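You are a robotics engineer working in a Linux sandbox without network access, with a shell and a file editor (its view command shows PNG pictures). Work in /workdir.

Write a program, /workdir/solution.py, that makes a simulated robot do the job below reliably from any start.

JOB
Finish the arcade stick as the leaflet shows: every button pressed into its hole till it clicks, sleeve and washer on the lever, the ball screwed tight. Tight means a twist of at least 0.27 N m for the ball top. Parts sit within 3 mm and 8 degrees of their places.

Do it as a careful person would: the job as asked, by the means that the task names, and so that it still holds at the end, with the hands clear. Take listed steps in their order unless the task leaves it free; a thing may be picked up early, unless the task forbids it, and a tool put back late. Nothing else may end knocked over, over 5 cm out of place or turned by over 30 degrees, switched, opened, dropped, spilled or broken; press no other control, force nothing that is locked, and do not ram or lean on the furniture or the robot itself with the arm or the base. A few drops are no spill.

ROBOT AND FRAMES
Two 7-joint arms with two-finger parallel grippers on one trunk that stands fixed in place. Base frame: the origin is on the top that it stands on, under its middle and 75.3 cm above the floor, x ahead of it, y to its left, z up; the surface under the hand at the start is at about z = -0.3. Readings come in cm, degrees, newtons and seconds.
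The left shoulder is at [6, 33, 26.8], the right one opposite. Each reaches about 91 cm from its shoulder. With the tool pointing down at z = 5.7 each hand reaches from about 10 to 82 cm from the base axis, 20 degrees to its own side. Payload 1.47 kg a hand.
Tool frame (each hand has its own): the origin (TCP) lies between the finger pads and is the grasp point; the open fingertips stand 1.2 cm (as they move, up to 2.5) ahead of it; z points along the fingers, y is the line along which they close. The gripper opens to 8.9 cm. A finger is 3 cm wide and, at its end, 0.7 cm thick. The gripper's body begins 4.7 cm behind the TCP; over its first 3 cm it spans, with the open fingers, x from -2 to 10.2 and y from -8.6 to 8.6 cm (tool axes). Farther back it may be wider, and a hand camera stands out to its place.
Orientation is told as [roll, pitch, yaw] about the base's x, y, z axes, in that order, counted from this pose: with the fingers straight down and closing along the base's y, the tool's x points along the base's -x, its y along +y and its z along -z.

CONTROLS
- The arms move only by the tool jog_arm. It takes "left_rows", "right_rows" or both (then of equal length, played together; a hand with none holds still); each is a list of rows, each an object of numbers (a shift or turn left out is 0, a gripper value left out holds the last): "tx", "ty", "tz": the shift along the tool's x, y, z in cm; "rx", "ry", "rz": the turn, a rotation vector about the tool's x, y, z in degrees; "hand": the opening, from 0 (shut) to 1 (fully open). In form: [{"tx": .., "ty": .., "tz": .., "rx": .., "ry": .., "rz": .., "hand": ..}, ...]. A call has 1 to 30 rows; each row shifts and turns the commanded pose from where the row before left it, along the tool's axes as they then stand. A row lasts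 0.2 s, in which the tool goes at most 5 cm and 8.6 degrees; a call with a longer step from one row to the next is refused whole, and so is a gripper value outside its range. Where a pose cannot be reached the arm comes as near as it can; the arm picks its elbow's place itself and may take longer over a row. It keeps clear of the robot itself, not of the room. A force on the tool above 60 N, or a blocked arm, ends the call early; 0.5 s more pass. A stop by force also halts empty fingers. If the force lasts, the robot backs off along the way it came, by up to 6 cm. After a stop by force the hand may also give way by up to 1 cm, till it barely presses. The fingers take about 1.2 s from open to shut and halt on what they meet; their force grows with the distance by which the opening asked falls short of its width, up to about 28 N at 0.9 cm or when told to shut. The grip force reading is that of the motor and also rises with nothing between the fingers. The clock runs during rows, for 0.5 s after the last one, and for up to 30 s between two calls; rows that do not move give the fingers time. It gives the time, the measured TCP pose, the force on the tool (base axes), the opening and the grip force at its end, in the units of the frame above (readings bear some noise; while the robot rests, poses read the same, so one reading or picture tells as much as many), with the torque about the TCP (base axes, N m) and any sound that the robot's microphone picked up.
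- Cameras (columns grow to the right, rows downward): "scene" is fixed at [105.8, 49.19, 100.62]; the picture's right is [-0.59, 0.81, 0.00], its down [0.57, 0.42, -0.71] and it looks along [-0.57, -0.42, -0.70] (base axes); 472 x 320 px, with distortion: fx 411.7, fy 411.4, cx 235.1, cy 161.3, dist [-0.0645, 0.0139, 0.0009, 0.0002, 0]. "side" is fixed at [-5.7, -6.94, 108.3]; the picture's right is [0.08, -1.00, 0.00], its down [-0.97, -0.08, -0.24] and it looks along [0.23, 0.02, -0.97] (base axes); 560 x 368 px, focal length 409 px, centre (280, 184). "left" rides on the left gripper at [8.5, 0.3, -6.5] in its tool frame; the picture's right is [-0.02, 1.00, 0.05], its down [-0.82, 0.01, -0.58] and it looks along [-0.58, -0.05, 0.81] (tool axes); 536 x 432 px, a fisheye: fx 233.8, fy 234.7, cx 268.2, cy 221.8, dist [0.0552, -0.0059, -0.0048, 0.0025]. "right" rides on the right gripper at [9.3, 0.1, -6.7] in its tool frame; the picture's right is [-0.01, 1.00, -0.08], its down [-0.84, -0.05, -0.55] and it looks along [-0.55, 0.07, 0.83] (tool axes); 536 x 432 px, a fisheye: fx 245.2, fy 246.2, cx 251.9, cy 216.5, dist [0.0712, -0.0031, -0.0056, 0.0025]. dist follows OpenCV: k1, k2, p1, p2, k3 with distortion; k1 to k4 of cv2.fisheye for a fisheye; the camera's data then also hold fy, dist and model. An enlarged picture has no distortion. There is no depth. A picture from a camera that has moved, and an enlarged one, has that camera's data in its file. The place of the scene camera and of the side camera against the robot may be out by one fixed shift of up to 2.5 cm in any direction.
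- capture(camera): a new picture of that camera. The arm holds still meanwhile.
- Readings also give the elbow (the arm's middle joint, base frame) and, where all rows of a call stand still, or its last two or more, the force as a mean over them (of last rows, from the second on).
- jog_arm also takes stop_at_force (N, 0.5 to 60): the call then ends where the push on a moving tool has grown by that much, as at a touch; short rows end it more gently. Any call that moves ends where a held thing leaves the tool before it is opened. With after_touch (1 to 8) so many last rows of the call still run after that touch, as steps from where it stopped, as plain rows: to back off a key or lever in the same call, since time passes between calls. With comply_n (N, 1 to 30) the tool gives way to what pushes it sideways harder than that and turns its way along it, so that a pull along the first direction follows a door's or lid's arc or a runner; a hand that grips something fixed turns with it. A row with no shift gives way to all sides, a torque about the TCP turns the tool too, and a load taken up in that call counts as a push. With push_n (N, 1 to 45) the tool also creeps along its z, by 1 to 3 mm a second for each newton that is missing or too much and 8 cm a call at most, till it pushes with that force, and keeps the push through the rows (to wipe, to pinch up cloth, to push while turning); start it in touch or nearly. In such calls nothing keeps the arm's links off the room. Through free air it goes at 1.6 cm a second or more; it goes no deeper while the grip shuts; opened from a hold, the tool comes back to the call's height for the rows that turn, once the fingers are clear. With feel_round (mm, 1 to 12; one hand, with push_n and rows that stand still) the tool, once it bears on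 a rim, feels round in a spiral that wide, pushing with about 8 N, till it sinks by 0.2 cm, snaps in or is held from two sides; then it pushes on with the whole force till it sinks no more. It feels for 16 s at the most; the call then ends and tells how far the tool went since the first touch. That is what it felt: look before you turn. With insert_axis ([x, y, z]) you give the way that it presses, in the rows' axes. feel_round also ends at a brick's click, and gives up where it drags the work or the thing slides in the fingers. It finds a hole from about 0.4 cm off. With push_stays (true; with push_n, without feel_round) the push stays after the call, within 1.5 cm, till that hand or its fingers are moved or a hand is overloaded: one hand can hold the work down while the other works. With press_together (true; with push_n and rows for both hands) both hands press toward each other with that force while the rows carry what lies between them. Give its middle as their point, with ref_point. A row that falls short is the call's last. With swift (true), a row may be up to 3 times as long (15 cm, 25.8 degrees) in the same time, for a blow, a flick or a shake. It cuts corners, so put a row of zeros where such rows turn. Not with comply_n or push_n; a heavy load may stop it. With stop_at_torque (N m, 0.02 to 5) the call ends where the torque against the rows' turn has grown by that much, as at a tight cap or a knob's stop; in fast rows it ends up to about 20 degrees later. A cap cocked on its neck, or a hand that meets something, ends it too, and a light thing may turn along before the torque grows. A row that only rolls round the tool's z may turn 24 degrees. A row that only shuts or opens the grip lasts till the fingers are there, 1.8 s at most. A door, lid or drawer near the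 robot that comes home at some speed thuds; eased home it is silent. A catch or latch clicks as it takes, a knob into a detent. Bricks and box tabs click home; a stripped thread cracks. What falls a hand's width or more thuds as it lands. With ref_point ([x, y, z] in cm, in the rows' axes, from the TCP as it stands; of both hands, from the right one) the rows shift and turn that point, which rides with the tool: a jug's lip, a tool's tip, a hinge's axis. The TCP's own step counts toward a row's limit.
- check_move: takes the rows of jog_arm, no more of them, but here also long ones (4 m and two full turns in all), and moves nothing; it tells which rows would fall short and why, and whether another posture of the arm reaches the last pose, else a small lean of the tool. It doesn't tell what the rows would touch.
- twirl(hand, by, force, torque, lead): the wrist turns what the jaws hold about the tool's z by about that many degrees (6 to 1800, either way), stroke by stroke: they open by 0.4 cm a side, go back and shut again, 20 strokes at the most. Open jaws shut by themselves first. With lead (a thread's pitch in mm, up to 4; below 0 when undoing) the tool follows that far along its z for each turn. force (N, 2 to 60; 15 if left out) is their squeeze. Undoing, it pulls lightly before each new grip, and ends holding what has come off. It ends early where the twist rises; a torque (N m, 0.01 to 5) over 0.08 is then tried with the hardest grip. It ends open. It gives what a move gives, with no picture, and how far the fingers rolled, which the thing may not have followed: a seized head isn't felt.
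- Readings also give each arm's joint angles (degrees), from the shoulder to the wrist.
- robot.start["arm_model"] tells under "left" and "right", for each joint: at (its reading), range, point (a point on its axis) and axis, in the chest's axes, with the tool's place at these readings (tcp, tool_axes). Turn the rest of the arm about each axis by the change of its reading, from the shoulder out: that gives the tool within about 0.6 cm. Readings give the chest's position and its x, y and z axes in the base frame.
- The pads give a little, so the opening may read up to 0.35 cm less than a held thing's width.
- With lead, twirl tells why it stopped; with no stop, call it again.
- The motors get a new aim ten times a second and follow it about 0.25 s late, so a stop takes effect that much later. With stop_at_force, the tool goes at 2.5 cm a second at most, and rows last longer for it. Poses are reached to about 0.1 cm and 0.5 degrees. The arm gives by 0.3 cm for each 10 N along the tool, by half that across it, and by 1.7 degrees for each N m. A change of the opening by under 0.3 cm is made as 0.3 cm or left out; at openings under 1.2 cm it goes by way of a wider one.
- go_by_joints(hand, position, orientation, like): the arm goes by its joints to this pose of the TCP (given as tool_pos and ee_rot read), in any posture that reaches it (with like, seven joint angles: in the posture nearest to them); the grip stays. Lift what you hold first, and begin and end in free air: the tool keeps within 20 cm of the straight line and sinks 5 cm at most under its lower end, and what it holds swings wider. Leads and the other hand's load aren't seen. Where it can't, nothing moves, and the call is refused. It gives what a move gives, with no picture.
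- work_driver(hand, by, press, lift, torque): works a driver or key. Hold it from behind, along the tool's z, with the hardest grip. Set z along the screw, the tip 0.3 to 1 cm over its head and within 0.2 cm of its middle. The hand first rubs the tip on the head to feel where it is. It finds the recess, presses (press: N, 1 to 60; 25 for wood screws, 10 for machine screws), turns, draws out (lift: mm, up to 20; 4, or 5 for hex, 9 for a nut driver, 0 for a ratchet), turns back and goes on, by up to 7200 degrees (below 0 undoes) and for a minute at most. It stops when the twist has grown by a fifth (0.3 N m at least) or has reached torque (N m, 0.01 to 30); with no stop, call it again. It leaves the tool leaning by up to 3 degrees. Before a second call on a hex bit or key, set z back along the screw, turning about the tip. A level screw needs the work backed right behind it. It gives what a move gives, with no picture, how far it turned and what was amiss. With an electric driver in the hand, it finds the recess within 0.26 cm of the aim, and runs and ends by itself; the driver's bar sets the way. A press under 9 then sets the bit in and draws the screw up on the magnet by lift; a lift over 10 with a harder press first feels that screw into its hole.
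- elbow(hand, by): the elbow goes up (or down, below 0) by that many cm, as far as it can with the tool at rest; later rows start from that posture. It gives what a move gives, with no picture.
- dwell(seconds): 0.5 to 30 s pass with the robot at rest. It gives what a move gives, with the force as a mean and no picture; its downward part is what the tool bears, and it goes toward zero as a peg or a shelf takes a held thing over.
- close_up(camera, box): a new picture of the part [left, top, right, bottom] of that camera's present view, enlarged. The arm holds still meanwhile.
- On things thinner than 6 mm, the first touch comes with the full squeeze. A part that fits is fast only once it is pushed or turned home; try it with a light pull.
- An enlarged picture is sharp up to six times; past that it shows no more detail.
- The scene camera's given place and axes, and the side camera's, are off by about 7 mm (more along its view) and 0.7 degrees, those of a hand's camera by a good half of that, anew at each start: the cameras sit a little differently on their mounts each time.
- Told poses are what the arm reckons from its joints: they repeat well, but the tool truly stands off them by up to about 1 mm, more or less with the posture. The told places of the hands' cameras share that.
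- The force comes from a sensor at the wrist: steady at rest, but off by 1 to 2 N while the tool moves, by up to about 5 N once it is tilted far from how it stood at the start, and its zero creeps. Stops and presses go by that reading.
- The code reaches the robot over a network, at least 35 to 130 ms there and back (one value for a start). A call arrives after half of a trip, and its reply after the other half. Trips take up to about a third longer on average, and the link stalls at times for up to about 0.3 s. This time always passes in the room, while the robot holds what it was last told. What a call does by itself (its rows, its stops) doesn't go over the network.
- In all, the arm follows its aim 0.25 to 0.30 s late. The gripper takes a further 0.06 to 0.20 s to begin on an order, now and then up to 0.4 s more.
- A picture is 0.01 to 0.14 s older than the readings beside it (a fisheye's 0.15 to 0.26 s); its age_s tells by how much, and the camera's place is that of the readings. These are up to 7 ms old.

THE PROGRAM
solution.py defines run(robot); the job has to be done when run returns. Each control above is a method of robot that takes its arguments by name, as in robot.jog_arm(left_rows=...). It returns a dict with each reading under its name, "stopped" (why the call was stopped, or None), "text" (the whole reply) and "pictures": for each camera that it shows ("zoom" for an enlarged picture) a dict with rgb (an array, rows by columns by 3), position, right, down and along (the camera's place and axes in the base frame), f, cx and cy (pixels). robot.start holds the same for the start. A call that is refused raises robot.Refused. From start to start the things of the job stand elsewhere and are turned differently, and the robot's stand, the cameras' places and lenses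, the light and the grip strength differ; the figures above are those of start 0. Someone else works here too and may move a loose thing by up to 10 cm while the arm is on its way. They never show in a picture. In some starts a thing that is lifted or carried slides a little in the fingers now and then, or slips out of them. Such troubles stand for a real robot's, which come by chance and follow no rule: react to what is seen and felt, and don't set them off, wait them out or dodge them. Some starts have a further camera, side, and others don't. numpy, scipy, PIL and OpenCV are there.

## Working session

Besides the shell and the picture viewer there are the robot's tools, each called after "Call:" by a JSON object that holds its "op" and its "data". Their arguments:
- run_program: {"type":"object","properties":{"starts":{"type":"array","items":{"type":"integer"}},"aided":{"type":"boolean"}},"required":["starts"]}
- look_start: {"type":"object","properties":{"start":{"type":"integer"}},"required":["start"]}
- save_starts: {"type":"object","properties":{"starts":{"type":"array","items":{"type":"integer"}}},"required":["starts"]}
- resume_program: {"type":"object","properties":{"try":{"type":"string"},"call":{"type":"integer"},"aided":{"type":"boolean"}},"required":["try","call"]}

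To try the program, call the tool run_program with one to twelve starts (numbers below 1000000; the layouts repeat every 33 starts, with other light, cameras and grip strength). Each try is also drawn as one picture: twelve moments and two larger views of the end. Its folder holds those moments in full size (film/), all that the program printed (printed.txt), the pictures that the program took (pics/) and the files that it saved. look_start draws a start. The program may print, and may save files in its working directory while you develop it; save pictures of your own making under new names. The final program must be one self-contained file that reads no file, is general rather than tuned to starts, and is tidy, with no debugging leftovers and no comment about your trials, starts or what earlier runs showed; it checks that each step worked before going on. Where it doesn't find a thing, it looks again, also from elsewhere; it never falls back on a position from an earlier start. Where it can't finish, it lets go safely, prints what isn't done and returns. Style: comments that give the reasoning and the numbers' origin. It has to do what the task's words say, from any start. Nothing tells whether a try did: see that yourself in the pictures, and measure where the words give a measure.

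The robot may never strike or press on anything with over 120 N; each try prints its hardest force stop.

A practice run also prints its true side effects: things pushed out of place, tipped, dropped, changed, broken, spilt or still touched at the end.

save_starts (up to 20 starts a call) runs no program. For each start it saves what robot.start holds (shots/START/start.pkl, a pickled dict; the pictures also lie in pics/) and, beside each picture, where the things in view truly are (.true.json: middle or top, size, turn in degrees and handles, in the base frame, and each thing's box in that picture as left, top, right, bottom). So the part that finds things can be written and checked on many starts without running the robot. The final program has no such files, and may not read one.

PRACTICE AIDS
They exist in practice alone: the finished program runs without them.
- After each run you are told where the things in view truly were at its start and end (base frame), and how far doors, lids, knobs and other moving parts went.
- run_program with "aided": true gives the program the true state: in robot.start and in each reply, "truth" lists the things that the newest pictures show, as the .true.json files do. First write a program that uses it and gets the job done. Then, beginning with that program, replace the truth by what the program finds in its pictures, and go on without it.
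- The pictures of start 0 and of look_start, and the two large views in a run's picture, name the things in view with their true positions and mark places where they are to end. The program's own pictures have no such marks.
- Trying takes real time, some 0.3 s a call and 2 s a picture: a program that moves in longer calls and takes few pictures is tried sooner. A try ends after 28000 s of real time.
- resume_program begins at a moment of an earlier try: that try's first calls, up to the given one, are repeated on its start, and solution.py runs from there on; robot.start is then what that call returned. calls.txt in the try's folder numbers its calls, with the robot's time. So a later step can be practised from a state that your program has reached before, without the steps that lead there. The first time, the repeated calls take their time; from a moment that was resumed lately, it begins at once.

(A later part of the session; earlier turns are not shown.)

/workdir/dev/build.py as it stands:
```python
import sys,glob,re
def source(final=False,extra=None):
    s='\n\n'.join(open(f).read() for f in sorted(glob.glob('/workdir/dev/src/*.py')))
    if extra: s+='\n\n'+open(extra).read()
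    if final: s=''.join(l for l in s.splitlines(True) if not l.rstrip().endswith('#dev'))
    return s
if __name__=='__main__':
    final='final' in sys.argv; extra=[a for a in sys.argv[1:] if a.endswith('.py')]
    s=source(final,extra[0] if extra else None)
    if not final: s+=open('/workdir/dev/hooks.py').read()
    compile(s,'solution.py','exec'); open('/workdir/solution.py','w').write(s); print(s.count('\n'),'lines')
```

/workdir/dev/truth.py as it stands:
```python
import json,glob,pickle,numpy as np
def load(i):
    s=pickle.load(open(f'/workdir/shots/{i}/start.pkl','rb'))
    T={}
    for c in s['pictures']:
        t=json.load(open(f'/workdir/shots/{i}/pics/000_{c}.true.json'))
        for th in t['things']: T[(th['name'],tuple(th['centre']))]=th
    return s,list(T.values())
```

```bash
cd /workdir/dev; cat src/g_parts.py
```

```text
# ------------------------------------------------------------------------------------ the parts


class Shape:
    """A kind of part.  All are round: profile is (radius, height) from the foot to the top.

    rings are edges within the silhouette: (radius, height, brighter side as for find_edges).
    waist is the height of its widest place, where the fingers take it.
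    """

    def __init__(self, name, scale, profile, rings, waist):
        self.name, self.kind = name, name.split()[-1]
        self.two_way = len(profile) == 2  # a plain tube may go on with either end up
        self.radii, heights = np.transpose(profile) * scale
        self.radius, self.height = self.radii.max(), heights[-1]
        self.heights = heights - self.height / 2
        self.waist = waist * scale - self.height / 2
        self.rings = [(r * scale, h * scale - self.height / 2, side) for r, h, side in rings]

    def depth(self, axis):
        """How far the lowest point lies under the middle."""
        cos = axis[..., 2, None]
        return np.max(self.radii * np.sqrt(np.abs(1 - cos * cos)) - self.heights * cos, axis=-1)

    def contains(self, points):
        bound = np.interp(points[..., 2], self.heights, self.radii, left=0, right=0)
        return norm(points[..., :2]) < bound - 0.004

    @functools.lru_cache(maxsize=4096)
    def outline(self, slant, distance):
        """Points, tangents and brighter sides, seen from slant degrees off the axis towards x."""
        def hoop(radius, height):
            return circle(height * 1.002 * UP, radius, int(np.pi * radius / spacing + 2) * 2)

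        def unhidden(points, start):
            """Whether the lines of sight miss the part, from start in front of the points on."""
            lines = np.arange(start, 3.7, 0.05)[:, None, None] * unit(eye - points)
            return ~self.contains(points + lines).any(axis=0)

        eye, spacing = distance * turn([0, slant, 0]) @ UP, self.radius / 15 + 0.06
        profile = list(zip(self.radii, self.heights))
        lines = [hoop(*corner) for corner in profile]
        for (r0, h0), (r1, h1) in itertools.pairwise(profile):
            # Between two hoops, the silhouette is the line where the sight grazes the cone.
            cos = (r0 + (eye[2] - h0) * (r1 - r0) / (h1 - h0)) / max(eye[0], 1e-6)
            for sign in (1, -1) if abs(cos) < 1 else ():
                spoke = heading(sign * np.degrees(np.arccos(cos)))
                a, b = r0 * spoke + h0 * UP, r1 * spoke + h1 * UP
                points = np.linspace(a, b, 2 * round(norm(b - a) / spacing) + 1)[1::2]
                lines.append((points, np.broadcast_to(unit(b - a), points.shape)))
        points, tangents = join(lines)
        tangents = tangents * np.sign(dot(np.cross(tangents, eye - points), points))[:, None]
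        pieces = [(points, tangents, np.zeros(len(points)), unhidden(points, -3.625))]
        for radius, height, side in self.rings:
            if height * eye[2] > 0:  # it lies on the end that faces the eye
                points, tangents = hoop(radius, height)
                pieces.append((points, tangents * np.sign(height), np.full(len(points), side),
                               unhidden(points, 0.125)))
        points, tangents, brighter, shown = join(pieces)
        return points[shown], tangents[shown], brighter[shown]

    def outline_from(self, sight, axis):
        """The outline round the part's middle, as an eye that far off sees it."""
        slant = round(float(angle(sight, axis)))
        points, tangents, brighter = self.outline(slant, 1.5 ** round(np.log(norm(sight)) / np.log(1.5)))
        frame = axes_from(axis, np.cross(axis, sight) + 1e-9)
        return points @ frame.T, tangents @ frame.T, brighter


FLANGE_HEIGHT = 1.84  # from a button's foot to the underside of its flange
BALL_RADIUS, BALL_CENTRE = 1.665, 1.515  # the centre's height over the flat that has the thread
# The tilt of a part on its side: a button rests on its flange and foot, the washer on some edge.
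LYING = {'button': 84, 'sleeve': 90, 'washer': 20, 'ball': 57}


def kit_shapes(scale):
    def button(name, body, flange, cap):
        profile = [(body - 0.15, 0), (body, 0.15), (body, FLANGE_HEIGHT - 0.01),
                   (flange, FLANGE_HEIGHT), (flange, 1.98), (flange - 0.06, 2.05), (cap, 2.06),
                   (cap, 2.35), (cap - 0.18, 2.49), (cap / 2, 2.53), (0.1, 2.55)]
        return Shape(name, scale, profile, [(cap + 0.04, 2.065, 1), (body - 0.15, 0, 0)], 1.92)

    def tube(name, outer, inner, height, brighter):
        rings = [(inner, 0, brighter), (inner, height, brighter)]
        return Shape(name, scale, [(outer, 0), (outer, height)], rings, height / 2)

    globe = [(BALL_RADIUS * sin, BALL_CENTRE - BALL_RADIUS * cos)
             for cos, sin, _ in heading(np.linspace(24.5, 176, 15))]
    shapes = [button('small button', 1.10, 1.275, 0.89), button('large button', 1.38, 1.56, 1.17),
              tube('sleeve', 0.61, 0.455, 2.24, 1), tube('washer', 1.79, 0.65, 0.15, -1),
              Shape('ball', scale, globe, [], BALL_CENTRE)]
    return {shape.name: shape for shape in shapes}


class Part:
    """A part's middle and the way that its top points."""

    def __init__(self, shape, middle, axis=UP, colour=None):
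        self.shape, self.middle, self.axis, self.colour = shape, middle, axis, colour
        self.score = 0.0

    def out_of(self, position, axes):
        """The part in the outer frame, if it is posed in a frame that has this pose."""
        return Part(self.shape, position + axes @ self.middle, axes @ self.axis, self.colour)

    def into(self, position, axes):
        return self.out_of(-position @ axes, axes.T)

    def turned_to(self, axis):
        """The part with another axis, turned about its waist."""
        middle = self.middle + self.shape.waist * (self.axis - axis)
        return Part(self.shape, middle, axis, self.colour)

    @property
    def tilt(self):
        return angle(self.axis, UP)

    @property
    def foot(self):
        return self.middle - self.shape.height / 2 * self.axis

    @property
    def by_ends(self):
        """Of a hold: whether the fingers close along the part's axis."""
        return abs(self.axis[1]) > 0.9

    @property
    def width(self):
        """Of a hold: how far it keeps the fingers apart."""
        return self.shape.height if self.by_ends else 2 * self.shape.radius

    def solids(self):
        """Drums round the lower four fifths and round the rest, which may be narrower."""
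        shape = self.shape
        top = shape.radii[shape.heights > 0.31 * shape.height].max()
        return [Drum(self.middle - 0.095 * shape.height * self.axis, self.axis, shape.radius, 0.81 * shape.height),
                Drum(self.middle, self.axis, top, shape.height)]

    def seen_colour(self, views):
        spots = [self.middle + 0.6 * self.shape.outline_from(view.eye - self.middle, self.axis)[0] for view in views]
        return median_colour(views, spots)

    def find_thread(self, views):
        """Turns a ball's axis to its dark threaded hole, if that shows; True if so."""
        ways = directions(np.arange(0, 150, 3), 3)
        frames, centre = axes_along(ways), self.middle + self.shape.waist * self.axis
        # The hole is 0.2 of the flat's height in radius; one ring of samples lies in it, one round it.
        flat = norm(centre - self.foot)
        rings = [centre + flat * rotate(frames[:, None], circle(UP, r, 16)[0]) for r in (0.1, 0.33)]
        total = facing = 0
        for view in views:
            inside, outside = (view.colours(ring) for ring in rings)
            # The ball is vivid and the fingers are not; they may hide a fifth of the outer ring.
            vivid = np.sort(np.ptp(outside, axis=-1))[:, 3]
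            weight = angle(ways, view.eye - centre) < 62
            total += weight * np.maximum(1 - (inside.max(axis=-1).mean(axis=1) + 5) / (vivid + 5), 0)
            facing += weight
        darkness = total / (facing + 0.3)
        _log('thread', darkness.max(), ways[darkness.argmax()])  #dev
        if darkness.max() > 0.25:
            self.axis = -unit(np.maximum(darkness - 0.7 * darkness.max(), 0) @ ways)
            self.middle = centre - self.shape.waist * self.axis
        return darkness.max() > 0.25

    def fit(self, views, reaches, doubts=(0.5, 0.5, 0.5, 15, 15), axes=np.eye(3), floor=-np.inf):
        """Fits the pose to the views.  The score is the share of the outline that lies on edges.

        doubts tell how far it may be off along the three axes, and turned about their x and y.
        What lies under the height floor is hidden.
        """
        drift, sideways = np.zeros(5), axes_from(self.axis, axes[:, 1] + 1e-6)[:, :2]
        if self.shape.kind == 'ball':  # its outline hardly tells its axis
            doubts = [*doubts[:3], 0.01, 0.01]
        for reach in reaches:
            equations = []
            for index, view in enumerate(views):
                spokes, tangents, brighter = self.shape.outline_from(view.eye - self.middle, self.axis)
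                points = self.middle + spokes
                normals, offsets, weights = find_edges(view, points, tangents, reach, brighter)
                rows = np.hstack([normals @ axes, np.radians(np.cross(spokes, normals)) @ sideways])
                shown = view.shows(points) & (points[:, 2] > floor)
                equations.append((rows, offsets, weights * shown, shown, np.full(len(rows), index)))
            rows, offsets, weights, shown, source = join(equations)
            step = solve(rows, offsets, weights, reach / 3, doubts, drift)
            drift += step
            self.middle = self.middle + axes @ step[:3]
            self.axis = turn(sideways @ step[3:]) @ self.axis
        # Each view's place is off by up to a mm or two, so each may shift the outline a little.
        shares = []
        for own in (source == index for index in range(len(views))):
            left = (offsets - rows @ step)[own]
            left -= rows[own, :3] @ solve(rows[own, :3], left, weights[own], 0.05, [0.05] * 3)
            shares.append(np.sum(weights[own] / (1 + (left / 0.04) ** 4)) / max(shown[own].sum(), 20))
        self.score = np.mean(np.sort(shares)[len(shares) // 4:])  # a quarter may be hidden
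        return self.score


class Seat:
    """Where one part belongs.

    Heights are those of the part's foot over the panel: at mouth it meets the seat, at home it
    ends, and at any of releases, best first, it is in far enough to be let go.  It then drops to
    within play of home.
    """
    HEIGHTS = {'button': (0, -FLANGE_HEIGHT, (-0.7, -0.5), 1.4),
               'sleeve': (LEVER_HEIGHT, 0, (0.3, 1.2, 2.2), 0.35),
               'washer': (LEVER_HEIGHT, 0, (1.0, 1.7), 0.35),
               'ball': (LEVER_HEIGHT, 2.27, (2.7,), 0.7)}

    def __init__(self, name, case, shape, place, colour=None):
        self.name, self.case, self.shape, self.place, self.colour = name, case, shape, place, colour
        self.mouth, self.home, self.releases, self.play = self.HEIGHTS[shape.kind]

    def pose(self, height):
        return Part(self.shape, self.case.at(self.place + height * UP) + self.shape.height / 2 * UP)

    def takes(self, hold):
        """Whether the part can be fitted in this hold.  The ball has to turn about the tool's z."""
        lean = 180 - hold.tilt
        if self.shape.kind == 'ball':
            return lean < 5 and abs(hold.middle[0]) < 0.25
        return lean < 33 or self.shape.kind != 'button'


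def edge_field(view, plane):
    """The edges on a plane: the direction, doubled so that sides don't matter, and 0 to 1 for size."""
    slope = gradient(view.colours(plane) @ OPPONENT.astype(np.float32))
    pixels = min(norm(plane[0, 1] - plane[0, 0]) * view.detail(plane.mean(axis=(0, 1))), 2)
    doubled = np.sum(slope * slope, axis=-1)
    return doubled / (np.abs(doubled) + (1.6 * view.grain * pixels) ** 2) * view.shows(plane)


def round_spots(views, middle, half, heights):
    """Places that have edges all round them in every view, best first, and their scores.

    Coloured parts score over 100, white ones 80, the sleeve 20 to 60.
    """
    step = 0.15
    offsets = grid(0, np.eye(3), (2.1, 2.1), step) @ (1, 1j, 0)
    places = np.array([grid(np.append(middle[:2], z), np.eye(3), half, 2 * step) for z in heights])
    total, seen = np.zeros(places.shape[:3] + (2,)), np.zeros(places.shape[:3] + (1,))
    level = np.mean(heights)
    for view in views:
        row, column = np.nonzero(view.shows(places[len(heights) // 2, ::4, ::4]))
        if len(row) < 9:
            continue
        window = np.s_[:, 4 * row.min():4 * row.max() + 2, 4 * column.min():4 * column.max() + 2]
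        low, high = places[window][0, 0, 0, :2], places[window][0, -1, -1, :2]
        plane = grid(np.append((low + high) / 2, level), np.eye(3), (high - low) / 2 + 2.5, step)
        field, answers = edge_field(view, plane), []
        for inner, outer in ((0.4, 1.2), (1.1, 1.9)):
            # Round a part the edges face its middle.  A straight edge does so in part, but unlike
            # them it has a mean direction, which is taken off.
            ring = ((np.abs(offsets) > inner) & (np.abs(offsets) < outer)) / (np.abs(offsets) + step)
            facing = fftconvolve(field, ring * np.exp(-2j * np.angle(offsets)), 'same').real
            answers.append(facing - 0.5 * np.abs(fftconvolve(field, ring, 'same')))
        rays = places[window] - view.eye
        onto = view.eye + rays * (level - view.eye[2]) / rays[..., 2:]
        shown = view.shows(places[window])[..., None]
        total[window] += shown * sample(np.dstack(answers), (onto - plane[0, 0])[..., :2] / step)
        seen[window] += shown
    score = np.max(total / (seen + 0.5), axis=-1)
    best = score.max(axis=0)
    row, column = np.nonzero((best == ndimage.maximum_filter(best, 7)) & (best > 10))
    order = np.argsort(-best[row, column])
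    return places[score.argmax(axis=0)[row, column], row, column][order], best[row, column][order]


def directions(tilts, apart):
    """Unit vectors at these tilts from the vertical, about so many degrees apart."""
    rings = [(tilt, max(round(360 * np.sin(tilt) / apart), 1)) for tilt in np.radians(tilts)]
    return np.vstack([circle(np.cos(tilt) * UP, np.sin(tilt), count)[0] for tilt, count in rings])


class Spot:
    """The edges round one place in several views, to try poses of parts against."""
    STEP, HALF = 0.08, 56  # in cm and in pixels: room for the largest part at the farthest shift

    def __init__(self, views, place, roundness=0):
        self.views, self.place, self.roundness = views, place, roundness
        self.frames = [axes_along(place - view.eye) for view in views]
        planes = [grid(place, frame, [self.STEP * self.HALF] * 2, self.STEP) for frame in self.frames]
        self.fields = [blur(edge_field(*pair), 1.2).astype(np.complex64).ravel() for pair in zip(views, planes)]

    def guesses(self, parts, shifts, count):
        """The best of these parts, each moved by the shift that suits it best."""
        shifts = np.reshape(shifts, (-1, 3))
        scores, stride = np.zeros((len(parts), len(shifts))), (1, 2 * self.HALF + 1)
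        for view, frame, field in zip(self.views, self.frames, self.fields):
            moves = np.round(shifts @ frame[:, :2] / self.STEP + self.HALF).astype(int) @ stride
            for score, part in zip(scores, parts):
                spokes, tangents, _ = part.shape.outline_from(view.eye - self.place, part.axis)
                seen = (part.middle + spokes - view.eye) @ frame
                pixels = seen[:, :2] / seen[:, 2:] * norm(view.eye - self.place) / self.STEP
                wanted = -np.exp(-2j * np.angle(tangents @ frame @ (1, 1j, 0))).astype(np.complex64)
                found = field.take(moves[:, None] + np.round(pixels).astype(int) @ stride, mode='clip')
                score += (found @ wanted).real / len(pixels)
        return [parts[i].out_of(shifts[scores[i].argmax()], np.eye(3))
                for i in np.argsort(-scores.max(axis=1))[:count]]
```

```bash
cd /workdir/dev; cat pics.py; S=400 C=3 python3 pics.py 47 541 548 553 561 572 632
```

```text
from lib import *
d=rundir(sys.argv[1]); K=[int(a) for a in sys.argv[2:]]
start,L=records(d); ims=[]
for i,(name,k,r,dt,w) in enumerate(L):
    if (i+1 in K or not K) and name in('capture','close_up') and i>1:
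        im=list(decode(r)['pictures'].values())[0]['rgb'][...,::-1]; s=int(os.environ.get('S',380)); f=s/max(im.shape[:2]); im=cv2.resize(im,None,fx=f,fy=f,interpolation=cv2.INTER_AREA)
        im=(255*(im/255.)**0.7).astype('u1'); c=np.zeros((s,s,3),'u1'); c[:im.shape[0],:im.shape[1]]=im; cv2.putText(c,str(i+1),(4,16),0,.5,(0,255,0)); ims.append(c)
C=int(os.environ.get('C',4)); ims+=[ims[0]*0]*(-len(ims)%C)
cv2.imwrite('m.png',np.vstack([np.hstack(ims[i:i+C]) for i in range(0,len(ims),C)]))
```

View /workdir/dev/m.png

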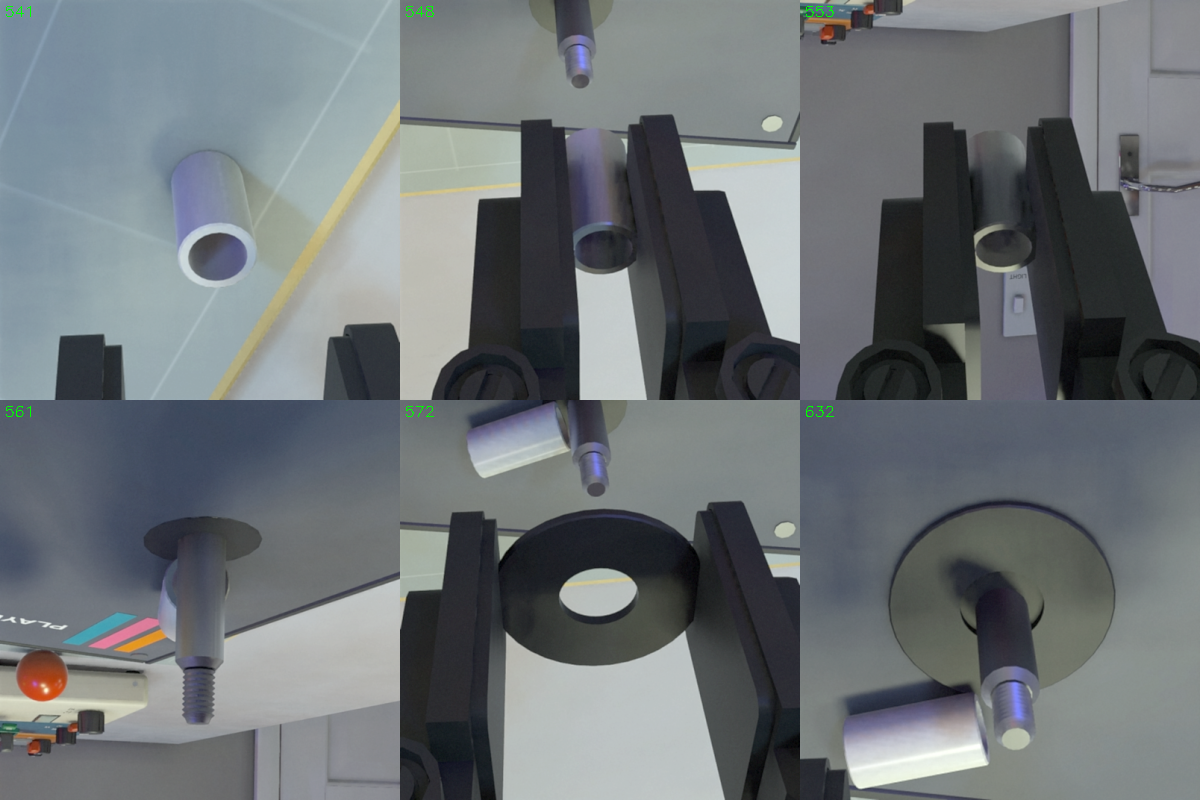

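```bash
cd /workdir/runs; grep -H SLID */log.txt | cut -c1-120 | tail -20; for k in sleeve washer ball; do echo $k; grep -h -B1 "DONE $k" 01[2-9]*/log.txt 02*/log.txt | grep seated | cut -c1-120; done; echo; grep -h -A4 'PICK sleeve' 01[5-9]*/log.txt 02*/log.txt | grep ' hold ' | cut -c1-130
```

```text
014_start77/log.txt:[223] SLID ERR [0.02, -0.07, -0.13] tilt 5/4
014_start77/log.txt:[292] SLID ERR [0.02, 0.05, -0.12] tilt 3/1
014_start90/log.txt:[216] SLID ERR [0.07, -0.01, -0.16] tilt 2/0
014_start90/log.txt:[289] SLID ERR [0.3, -0.09, -0.11] tilt 1/0
014_start90/log.txt:[442] SLID ERR [0.13, -0.1, -0.04] tilt 0/0
015_start74/log.txt:[342] SLID ERR [0.01, -0.09, 0.02] tilt 94/94
015_start74/log.txt:[641] SLID ERR [1.25, 0.01, -0.04] tilt 48/35
015_start74/log.txt:[646] SLID ERR [1.2, -0.04, -1.21] tilt 8/21
015_start88/log.txt:[216] SLID ERR [0.08, 0.01, -0.21] tilt 1/1
022_start123/log.txt:[248] SLID ERR [0.28, 0.05, -0.3] tilt 1/0
022_start123/log.txt:[329] SLID ERR [0.23, -0.01, -0.28] tilt 0/0
022_start47/log.txt:[548] SLID ERR [-0.0, -0.04, -0.0] tilt 52/1
022_start49/log.txt:[502] SLID ERR [-0.12, 0.04, 0.16] tilt 0/0
022_start53/log.txt:[336] SLID ERR [0.25, 0.02, -0.18] tilt 1/1
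022_start66/log.txt:[175] SLID ERR [0.26, 0.02, -0.18] tilt 2/0
022_start66/log.txt:[318] SLID ERR [0.17, -0.0, -0.18] tilt 2/0
022_start91/log.txt:[363] SLID ERR [0.14, -0.04, -0.25] tilt 1/0
sleeve
[556] seated 0.87 [-0.08, 0.08, 0.06] 0.67 ERR [0.1, -0.0, 0.06] tilt 0/0
[616] seated 0.87 [-0.01, 0.08, 0.08] 0.56 ERR [-0.0, -0.06, 0.0] tilt 0/0
[544] seated 0.86 [-0.04, 0.03, -0.03] 0.35 ERR [0.0, -0.11, -0.08] tilt 0/0
[670] seated 0.9 [-0.09, 0.02, 0.09] 0.53 ERR [0.06, 0.07, 0.04] tilt 0/0
[524] seated 0.78 [-0.04, -0.01, -0.02] 0.34 ERR [0.03, 0.07, 0.15] tilt 0/0
[618] seated 0.91 [0.02, 0.08, -0.06] 0.39 ERR [-0.03, -0.05, -0.0] tilt 0/0
[557] seated 0.91 [-0.01, 0.06, 0.07] 0.61 ERR [-0.03, 0.02, 0.11] tilt 0/0
[561] seated 0.55 [-0.1, -0.03, -0.21] 3.91 ERR [0.47, 1.32, 0.57] tilt 0/90
[509] seated 0.91 [0.1, -0.1, 0.02] 0.51 ERR [-0.11, 0.06, -0.02] tilt 0/0
[505] seated 0.9 [-0.07, 0.15, 0.04] 0.59 ERR [0.04, -0.08, 0.03] tilt 0/0
[538] seated 0.87 [0.0, -0.11, -0.03] 0.71 ERR [0.08, 0.02, 0.07] tilt 0/0
[499] seated 0.8 [-0.11, -0.03, -0.03] 0.39 ERR [0.01, -0.01, 0.08] tilt 0/0
washer
[590] seated 0.72 [-0.04, 0.12, 0.13] 0.65 ERR [0.09, 0.04, 0.01] tilt 0/0
[1313] seated 0.6 [0.03, 0.14, 0.14] 0.37 ERR [-0.1, -0.1, -0.05] tilt 0/0
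[634] seated 0.7 [-0.02, 0.03, 0.1] 0.21 ERR [-0.02, 0.04, -0.0] tilt 0/0
[568] seated 0.85 [-0.01, -0.06, 0.04] 0.21 ERR [0.01, 0.09, -0.19] tilt 0/0
[688] seated 0.79 [-0.04, -0.02, 0.12] 0.43 ERR [-0.05, 0.06, 0.04] tilt 0/0
[542] seated 0.69 [0.02, 0.03, -0.05] 2.0 ERR [0.03, 0.02, 0.11] tilt 0/0
[576] seated 0.83 [-0.02, 0.07, 0.09] 0.16 ERR [-0.0, 0.1, 0.04] tilt 0/0
[632] seated 0.69 [-0.16, 0.08, -0.05] 1.98 ERR [0.19, -0.16, -0.04] tilt 0/0
[530] seated 0.66 [0.0, -0.13, 0.03] 0.17 ERR [-0.05, 0.11, -0.05] tilt 0/0
[523] seated 0.73 [-0.1, 0.09, 0.11] 0.18 ERR [0.05, 0.02, -0.02] tilt 0/0
[556] seated 0.74 [0.01, -0.15, 0.12] 0.07 ERR [0.05, 0.04, -0.01] tilt 0/0
[517] seated 0.64 [-0.01, 0.13, 0.08] 0.43 ERR [-0.09, -0.13, 0.03] tilt 0/0
ball
[611] seated 0.95 [0.06, -0.05, -0.03] 0.0 ERR [0.03, 0.1, 0.12] tilt 0/0
[666] seated 0.94 [-0.02, -0.01, -0.1] 0.0 ERR [0.05, 0.02, 0.1] tilt 0/0
[602] seated 0.98 [0.02, 0.09, -0.15] 0.0 ERR [-0.01, -0.04, 0.04] tilt 0/0
[725] seated 0.93 [-0.05, -0.01, -0.16] 0.0 ERR [0.01, 0.02, 0.15] tilt 0/0
[853] seated 0.99 [0.01, -0.05, -0.09] 0.0 ERR [0.07, 0.11, 0.05] tilt 0/0
[672] seated 0.99 [-0.0, 0.02, -0.0] 0.0 ERR [0.0, 0.0, 0.12] tilt 0/0
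[664] seated 0.98 [0.0, -0.02, -0.1] 0.0 ERR [-0.0, 0.07, 0.01] tilt 0/0
[560] seated 0.93 [0.0, 0.07, -0.05] 0.0 ERR [-0.08, -0.06, 0.04] tilt 0/0
[554] seated 0.92 [-0.01, 0.01, -0.09] 0.0 ERR [-0.08, -0.09, 0.05] tilt 0/0
[585] seated 0.96 [0.03, -0.03, -0.03] 0.0 ERR [-0.02, 0.07, 0.06] tilt 0/0
[612] seated 0.98 [0.09, 0.07, -0.09] 0.0 ERR [0.0, -0.13, 0.13] tilt 0/0

[607] hold 0.68 [0.01, -0.01, 0.0] slid 0.69 [-0.45, -0.0, 0.35] 27.78 ERR [0.09, -0.02, -0.01] tilt 0/0
[537] hold 0.68 [-0.12, 0.02, 0.0] slid 0.57 [0.16, -0.02, -0.43] 19.0 ERR [-0.03, -0.09, 0.09] tilt 0/0
[663] hold 0.71 [0.04, -0.02, 0.0] slid 0.73 [0.61, -0.01, -0.67] 3.85 ERR [0.1, -0.06, -0.09] tilt 0/0
[515] hold 0.52 [0.02, 0.01, 0.0] slid 0.55 [0.41, -0.01, -0.66] 16.97 ERR [-0.04, 0.05, -0.1] tilt 0/0
[611] hold 0.74 [-0.04, -0.02, 0.0] slid 0.48 [0.7, -0.0, -0.8] 102.94 ERR [0.01, 0.02, 0.03] tilt 0/0
[550] hold 0.72 [0.12, -0.01, 0.0] slid 0.61 [0.36, 0.02, -0.28] 47.4 ERR [0.14, 0.04, -0.16] tilt 0/1
[548] hold 0.55 [0.06, -0.01, 0.0] slid 0.81 [-0.01, -0.01, 0.0] 52.51 ERR [0.01, -0.03, -0.01] tilt 0/1
[502] hold 0.75 [0.03, -0.01, 0.0] slid 0.92 [-0.18, 0.01, 0.18] 0.5 ERR [0.05, 0.03, -0.02] tilt 0/0
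[498] hold 0.76 [0.02, -0.01, 0.0] slid 0.53 [0.85, 0.01, -0.41] 85.1 ERR [0.01, -0.0, -0.04] tilt 0/0
[531] hold 0.58 [0.07, 0.0, 0.0] slid 0.47 [0.69, -0.02, -0.67] 40.64 ERR [0.05, -0.11, -0.11] tilt 0/0
[492] hold 0.45 [0.03, 0.02, 0.0] slid 0.5 [0.28, -0.02, -0.57] 19.21 ERR [0.12, 0.05, -0.01] tilt 0/0
```

```bash
cd /workdir/dev; cat src/a_core.py src/c_view.py src/d_edges.py; cat lib.py
```

```text
"""Finishes the arcade stick: twelve buttons, the sleeve, the washer and the ball top.

Both hands first look at the bench from above.  The case's holes calibrate the hand cameras, the
leaflet's view "from above" tells which colour goes where, and the parts are found by their
outlines.  Each part is then fetched, measured in the fingers, fitted and checked, in the order of
the leaflet's steps.

Lengths are in cm, angles in degrees, forces in N, all in the base frame unless a name says
otherwise.  A pose is a position and a matrix whose columns are the axes.
"""
import collections
import contextlib
import copy
import functools
import itertools
import re

import cv2
import numpy as np
from scipy import ndimage
from scipy.optimize import linear_sum_assignment
from scipy.signal import fftconvolve
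from scipy.sparse.csgraph import dijkstra
from scipy.spatial import cKDTree
from scipy.spatial.transform import Rotation

# ------------------------------------------------------------------------------------ geometry

UP = np.array([0.0, 0.0, 1.0])
FINGERS_DOWN = np.diag([-1.0, 1.0, -1.0])  # the tool's axes at roll = pitch = yaw = 0


def norm(v):
    return np.linalg.norm(v, axis=-1)


def dot(a, b):
    return np.sum(a * b, axis=-1)


def unit(v):
    return v / (norm(v)[..., None] + 1e-12)


def across(v, axis):
    """The part of v that is square to the unit vector axis."""
    return v - dot(v, axis)[..., None] * axis


def angle(a, b):
    return np.degrees(np.arccos(np.clip(dot(unit(a), unit(b)), -1, 1)))


def angle_about(axis, a, b):
    """The signed turn about the unit vector axis that takes a towards b."""
    return np.degrees(np.arctan2(dot(axis, np.cross(a, b)), dot(across(a, axis), b)))


def heading(degrees):
    a = np.radians(degrees)
    return np.stack([np.cos(a), np.sin(a), np.zeros_like(a)], axis=-1)


def turn(rotation_vector):
    flat = Rotation.from_rotvec(np.reshape(rotation_vector, (-1, 3)), degrees=True)
    return flat.as_matrix().reshape(np.shape(rotation_vector) + (3,))


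def turn_vector(matrix):
    return Rotation.from_matrix(matrix).as_rotvec(degrees=True)


def axes_from(z, y):
    """Axes with the given z, and with y as near to the given one as that allows."""
    z = unit(z)
    y = unit(across(y, z))
    return np.stack(np.broadcast_arrays(np.cross(y, z), y, z), axis=-1)


def axes_along(z):
    """Some axes with the given z."""
    return axes_from(z, np.eye(3)[np.argmin(np.abs(z), axis=-1)])


def rotate(axes, v):
    return np.einsum('...ij,...j->...i', axes, v)
# ------------------------------------------------------------------------------------ pictures

FIELD = 61  # the fisheyes' image circle ends a few degrees beyond this angle from their axis


def sample(image, pixels):
    """An image's values at any array of (column, row) places."""
    flat = pixels.reshape(-1, 2).astype(np.float32)
    padded = np.resize(flat, (len(flat) // 1024 + 1, 1024, 2))  # cv2 limits a map's sides
    values = cv2.remap(image, padded, None, cv2.INTER_LINEAR)
    values = values.reshape((-1,) + image.shape[2:])[:len(flat)]
    return values.reshape(pixels.shape[:-1] + image.shape[2:]).astype(np.float32)


class Camera:
    """A hand's camera at one place, as a fisheye or enlarged."""

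    def __init__(self, arm, picture=None):
        self.arm = arm
        if picture is None:
            picture = arm.optics
            self.told = arm.position + arm.axes @ arm.eye, arm.eye_axes @ arm.axes.T
        else:
            self.told = (np.array(picture['position']),
                         np.array([picture[k] for k in ('right', 'down', 'along')]))
        self.focal = np.array([picture['f'], picture.get('fy', picture['f'])])
        # The told centre counts from a pixel's corner, cv2 from its middle.
        self.centre = np.array([picture['cx'], picture['cy']]) - 0.5
        self.bend = picture['dist'] if picture.get('model') == 'fisheye' else None
        self.size = np.array(picture['rgb'].shape[1::-1])
        self.correct(arm.lens_fix)

    def correct(self, fix):
        self.eye = self.told[0] + fix[:3] @ self.told[1]
        self.rows = turn(fix[3:]) @ self.told[1]

    def project(self, points):
        seen = (points - self.eye) @ self.rows.T
        if self.bend is None:
            return self.centre + self.focal * seen[..., :2] / np.maximum(seen[..., 2:], 1e-3)
        off = np.arctan2(norm(seen[..., :2]), seen[..., 2])
        bent = off * np.polyval([*self.bend[::-1], 1], off * off)
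        return self.centre + self.focal * unit(seen[..., :2]) * bent[..., None]

    def detail(self, point):
        """Pixels to a cm at that point."""
        depth = norm(point - self.eye) if self.bend is not None else (point - self.eye) @ self.rows[2]
        return self.focal[0] / np.maximum(depth, 1e-3)

    def open_pixels(self, balls):
        """255 where the picture shows the room, 0 outside the image circle and behind balls."""
        mask = np.zeros(self.size[::-1], np.uint8)
        rim = self.eye + turn([0, FIELD, 0]) @ UP @ self.rows
        radius = norm(self.project(rim) - self.centre)
        cv2.circle(mask, self.centre.astype(int), int(radius), 255, -1)
        sight = balls[:, :3] - self.eye
        near = (angle(sight, self.rows[2]) < 75) & (norm(sight) > 1.5 * balls[:, 3])
        ring = heading(np.arange(0, 360, 30))
        for ball, frame in zip(balls[near], axes_along(sight[near])):
            outline = self.project(ball[:3] + (1.15 * ball[3] + 0.08) * ring @ frame.T)
            if np.abs(outline).max() < 3e4:
                cv2.fillConvexPoly(mask, outline.astype(np.int32), 0)
        mask[[0, -1]] = mask[:, [0, -1]] = 0
        return cv2.erode(mask, np.ones((5, 5), np.uint8))


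class View(Camera):
    """A picture, lightly smoothed, with the robot's own parts masked out."""

    def __init__(self, arm, picture, balls):
        super().__init__(arm, picture)
        # Sixteen steps to a grey level keep what the smoothing gains in dark parts.
        self.image = cv2.GaussianBlur(picture['rgb'].astype(np.uint16) * 16, (0, 0), 0.9)
        self.mask = self.open_pixels(balls)
        steps = np.diff(self.image[::4, ::2].astype(np.float32), axis=1) / 16
        shown = self.mask[::4, 2::2] > 0
        # Most of a picture is plain, so the median step between pixels is its grain.
        self.grain = max(np.median(norm(steps)[shown]), 0.5) if shown.any() else 1.0

    def colours(self, points):
        return sample(self.image, self.project(points)) / 16

    def shows(self, points):
        return sample(self.mask, self.project(points)) > 254
# ------------------------------------------------------------------------------------ edges
# Things are measured by laying their outline over the edges in the pictures.  An outline is points
# and the tangents there, which run anticlockwise round the inside as the camera sees it.

# From red, green and blue to brightness and two colour differences.  These count double, since a
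# shadow changes them little.
OPPONENT = (unit(np.array([[1.0, 1, 1], [1, -1, 0], [1, 1, -2]])) * [[1], [2], [2]]).T


def circle(middle, radius, count):
    spokes = heading(np.arange(count) * 360 / count)
    return middle + radius * spokes, np.cross(UP, spokes)


def rectangle(middle, half, spacing):
    corners = middle + np.array([(-1, -1, 0), (1, -1, 0), (1, 1, 0), (-1, 1, 0)]) * (*half, 0)
    sides = []
    for a, b in zip(corners, np.roll(corners, -1, axis=0)):
        points = np.linspace(a, b, int(norm(b - a) / spacing) + 3)[1:-1]
        sides.append((points, np.broadcast_to(unit(b - a), points.shape)))
    return join(sides)


def join(tuples):
    return tuple(np.concatenate(arrays) for arrays in zip(*tuples))


def grid(middle, axes, half, step):
    """Points of a plane as the rows and columns of an image."""
    x, y = (np.arange(-round(h / step), round(h / step) + 1) * step for h in half)
    return middle + x[:, None] * axes[:, 0] + y[:, None, None] * axes[:, 1]


def gradient(image):
    """The change from pixel to pixel, along the rows (real) and down the columns (imaginary)."""
    return (cv2.Scharr(image, -1, 1, 0) + 1j * cv2.Scharr(image, -1, 0, 1)) / 32


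def blur(field, sigma):
    return ndimage.gaussian_filter(field, sigma, truncate=2.5)


def find_edges(view, points, tangents, reach, brighter=0):
    """Looks across an outline, up to reach to either side, for the strongest edge.

    brighter is 1 where the outside has to be the brighter, -1 the inside, and 0 for any edge.
    Returns the outward normals, how far along them the edges lie, and their weights, 0 to 1.
    """
    normals = unit(np.cross(tangents, view.eye - points))
    step = max(0.6 / view.detail(points.mean(axis=0)), reach / 14)
    count = max(round(reach / step), 2)
    offsets = np.arange(-count - 2, count + 3) * step
    lines = points[:, None] + offsets[:, None] * normals[:, None]
    along = np.array([-2, 0, 2])[:, None, None, None] * step * tangents[:, None]
    colours = view.colours(lines + along).mean(axis=0) @ OPPONENT
    change = colours[:, 2:] - colours[:, :-2]
    brighter = np.reshape(brighter, (-1, 1))
    strength = np.where(brighter == 0, norm(change) / 1.5, brighter * change[..., 0])
    before, at, after = strength[:, :-2], strength[:, 1:-1], strength[:, 2:]
    peaks = np.where((at > before) & (at >= after), np.maximum(at, 0), 0)
    offsets = offsets[2:-2]
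    best = np.arange(len(points)), np.argmax(peaks * (1 - 0.5 * (offsets / offsets[0]) ** 2), axis=1)
    curve = np.maximum(2 * at - before - after, 1e-6)[best]
    between = np.clip((after - before)[best] / (2 * curve), -0.5, 0.5)
    weights = peaks[best] ** 2 / (peaks[best] ** 2 + (2.5 * view.grain) ** 2)
    return normals, offsets[best[1]] + step * between, weights * view.shows(points)


def solve(rows, offsets, weights, spread, doubts, drift=0.0):
    """The step of the unknowns that best explains the edges' offsets, heedless of stray edges.

    rows tell how each offset depends on the unknowns.  doubts tell how far these may be off their
    first guess, from which they have moved by drift so far.
    """
    pull, step = (spread / np.array(doubts)) ** 2, np.zeros(rows.shape[1])
    for width in (3, 2, 1.5, 1, 1):
        trust = weights / (1 + ((offsets - rows @ step) / (width * spread)) ** 2) ** 2
        step = np.linalg.solve((rows.T * trust) @ rows + np.diag(pull),
                               rows.T @ (trust * offsets) - pull * drift)
    return step


def match(views, plane, outlines, tone=lambda colours: colours.max(axis=-1)):
    """Slides flat outlines (points, tangents, brighter) over a plane as the views show it.

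    Returns the share of the best one that lies on edges, its index, and its place on the plane.
    """
    step = norm(plane[0, 1] - plane[0, 0])
    field, seen = np.zeros(plane.shape[:2]), 0
    for view in (view for view in views if view.shows(plane[::8, ::8]).any()):
        slope, shown = gradient(tone(view.colours(plane))), view.shows(plane)
        field, seen = field + shown * slope / (np.abs(slope) + view.grain), seen + shown
    shape = [cv2.getOptimalDFTSize(n) for n in field.shape]
    spectrum = np.fft.fft2(blur(field / np.maximum(seen, np.max(seen) / 2 + 0.5), 0.7), shape)
    results = []
    for index, (points, tangents, brighter) in enumerate(outlines):
        stamp = np.zeros(shape, complex)
        column, row = np.round(points[:, :2] / step).astype(int).T
        np.add.at(stamp, (row, column), brighter * (tangents[:, 1] - 1j * tangents[:, 0]))
        score = np.fft.ifft2(spectrum * np.fft.fft2(stamp).conj()).real
        score = score[:plane.shape[0], :plane.shape[1]] / np.abs(brighter).sum()
        results.append((score.max(), index, plane.reshape(-1, 3)[score.argmax()]))
    return max(results, key=lambda result: result[0])


def median_colour(views, spots):
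    """The median colour at each view's spots.  Hues are compared by the angle between colours."""
    colours = np.vstack([view.colours(points)[view.shows(points)] for view, points in zip(views, spots)])
    return np.median(unit(colours), axis=0) * np.median(norm(colours)) if len(colours) else np.zeros(3)
import sys,time,pickle,glob,os; sys.path.insert(0,'/workdir/dev')
import build,linecache
from truth import load; from mont import mont
def module(extra=None):
    src=build.source(extra=extra); fn='/tmp/sol_%d.py'%os.getpid(); linecache.cache[fn]=(len(src),None,src.splitlines(True),fn); return compile(src,fn,'exec')
exec(module(os.environ.get('EXTRA')))
np.set_printoptions(precision=2,suppress=True,linewidth=170)
VERB=[True]
def _log(*a):
    if VERB[0]: print(*[np.round(np.float64(x),2).tolist() if isinstance(x,(np.ndarray,float,np.floating)) else x for x in a])
class Mock:
    class Refused(Exception): pass
    def __init__(s,i):
        s.start,T=load(i); s.start['truth']=T; s.st=dict(s.start); s.A={n:Arm(s,n,s.st) for n in('left','right')}; s.n=[]
    def capture(s,camera): return s.start
    def close_up(s,camera,box): s.n.append('z'); return None
    def put(s,n,q):
        p,R=s.A[n].forward(q); s.st[n+'_tool_pos']=p; s.st[n+'_ee_rot']=Rotation.from_matrix(R@FINGERS_DOWN).as_euler('xyz',degrees=True); s.st[n+'_joint angles']=q
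        return dict(s.st,stopped=None,text='')
    def go_by_joints(s,hand,position,orientation,like): s.n.append('g'); return s.put(hand,np.array(like))
    def jog_arm(s,**k):
        n='left' if 'left_rows' in k else 'right'; a=s.A[n]; p,R=a.position,a.axes; s.n.append('j')
        for w in k[n+'_rows']:
            p=p+R@[w.get(x,0) for x in('tx','ty','tz')]; R=R@turn([w.get(x,0) for x in('rx','ry','rz')])
            if 'hand' in w: s.st[n+'_grip_width']=w['hand']*8.9
        return s.put(n,a.inverse(p,R)[0])
def records(d):
    f=open(d+'/rec.pkl','rb'); start=pickle.load(f); L=[]
    try:
        while True: L.append(pickle.load(f))
    except (EOFError,pickle.UnpicklingError): pass
    return start,L
def decode(r): return dict(r,pictures={c:dict(p,rgb=cv2.imdecode(p['rgb'],1)) for c,p in r['pictures'].items()})
def rundir(n): return sorted(glob.glob(f'/workdir/runs/*_start{n}'))[-1] if not os.path.isdir(str(n)) else n
def recorded(d,keep=lambda i:True):
    start,L=records(rundir(d)); st=dict(start)
    class R:
        def capture(s,camera): return decode([l for l in L if l[0]=='capture' and l[1]['camera']==camera][0][2])
    R.start=start; A={n:Arm(R(),n,st) for n in('left','right')}; V=[]
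    for i,(name,k,r,dt,where) in enumerate(L):
        if isinstance(r,str): continue
        if name in('capture','close_up'):
            if i<2 or not keep(i+1): continue
            v=View(A[k['camera']],list(decode(r)['pictures'].values())[0],np.vstack([a.balls() for a in A.values()])); v.call=i+1; v.truth=r.get('truth'); v.where=where; v.tool=v.arm.position,v.arm.axes,v.arm.opening; V.append(v)
        else: st.update(r)
    return start,list(A.values()),V
def bgr(v,gain=1): return np.clip(v.image[...,::-1]/16.*gain,0,255).astype('u1').copy()
def dots(im,uv,col=(0,255,0),r=1,k=1):
    for u in uv.reshape(-1,2):
        if np.abs(u).max()<5000: cv2.circle(im,(int(((u[0]+.5)*k-.5)*16),int(((u[1]+.5)*k-.5)*16)),int(r*16),col,-1,cv2.LINE_AA,4)
    return im
def kind(t):
    n=t['name']; return 'small' if 'small' in n else 'large' if 'large' in n else 'sleeve' if 'sleeve' in n else 'washer' if 'washer' in n else 'ball' if 'ball' in n else 'case'
def crop(v,p,parts=(),half=2.6,px=200,gain=1.2):
    fr=axes_from(p-v.eye,-UP+1e-3); st=2*half/px; g=grid(p,fr,(half,half),st); im=np.clip(v.colours(g)[...,::-1]*gain,0,255).astype('u1').copy(); im[~v.shows(g),1]//=2
    for q in parts:
        P=q.middle+q.shape.outline_from(v.eye-q.middle,q.axis)[0]; r=(P-v.eye)@fr; dots(im,r[:,:2]/r[:,2:]*norm(p-v.eye)/st+g.shape[0]//2,(255,255,0),.8)
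    return im
def _true(*a): return ''
def _dump(*a): pass
```

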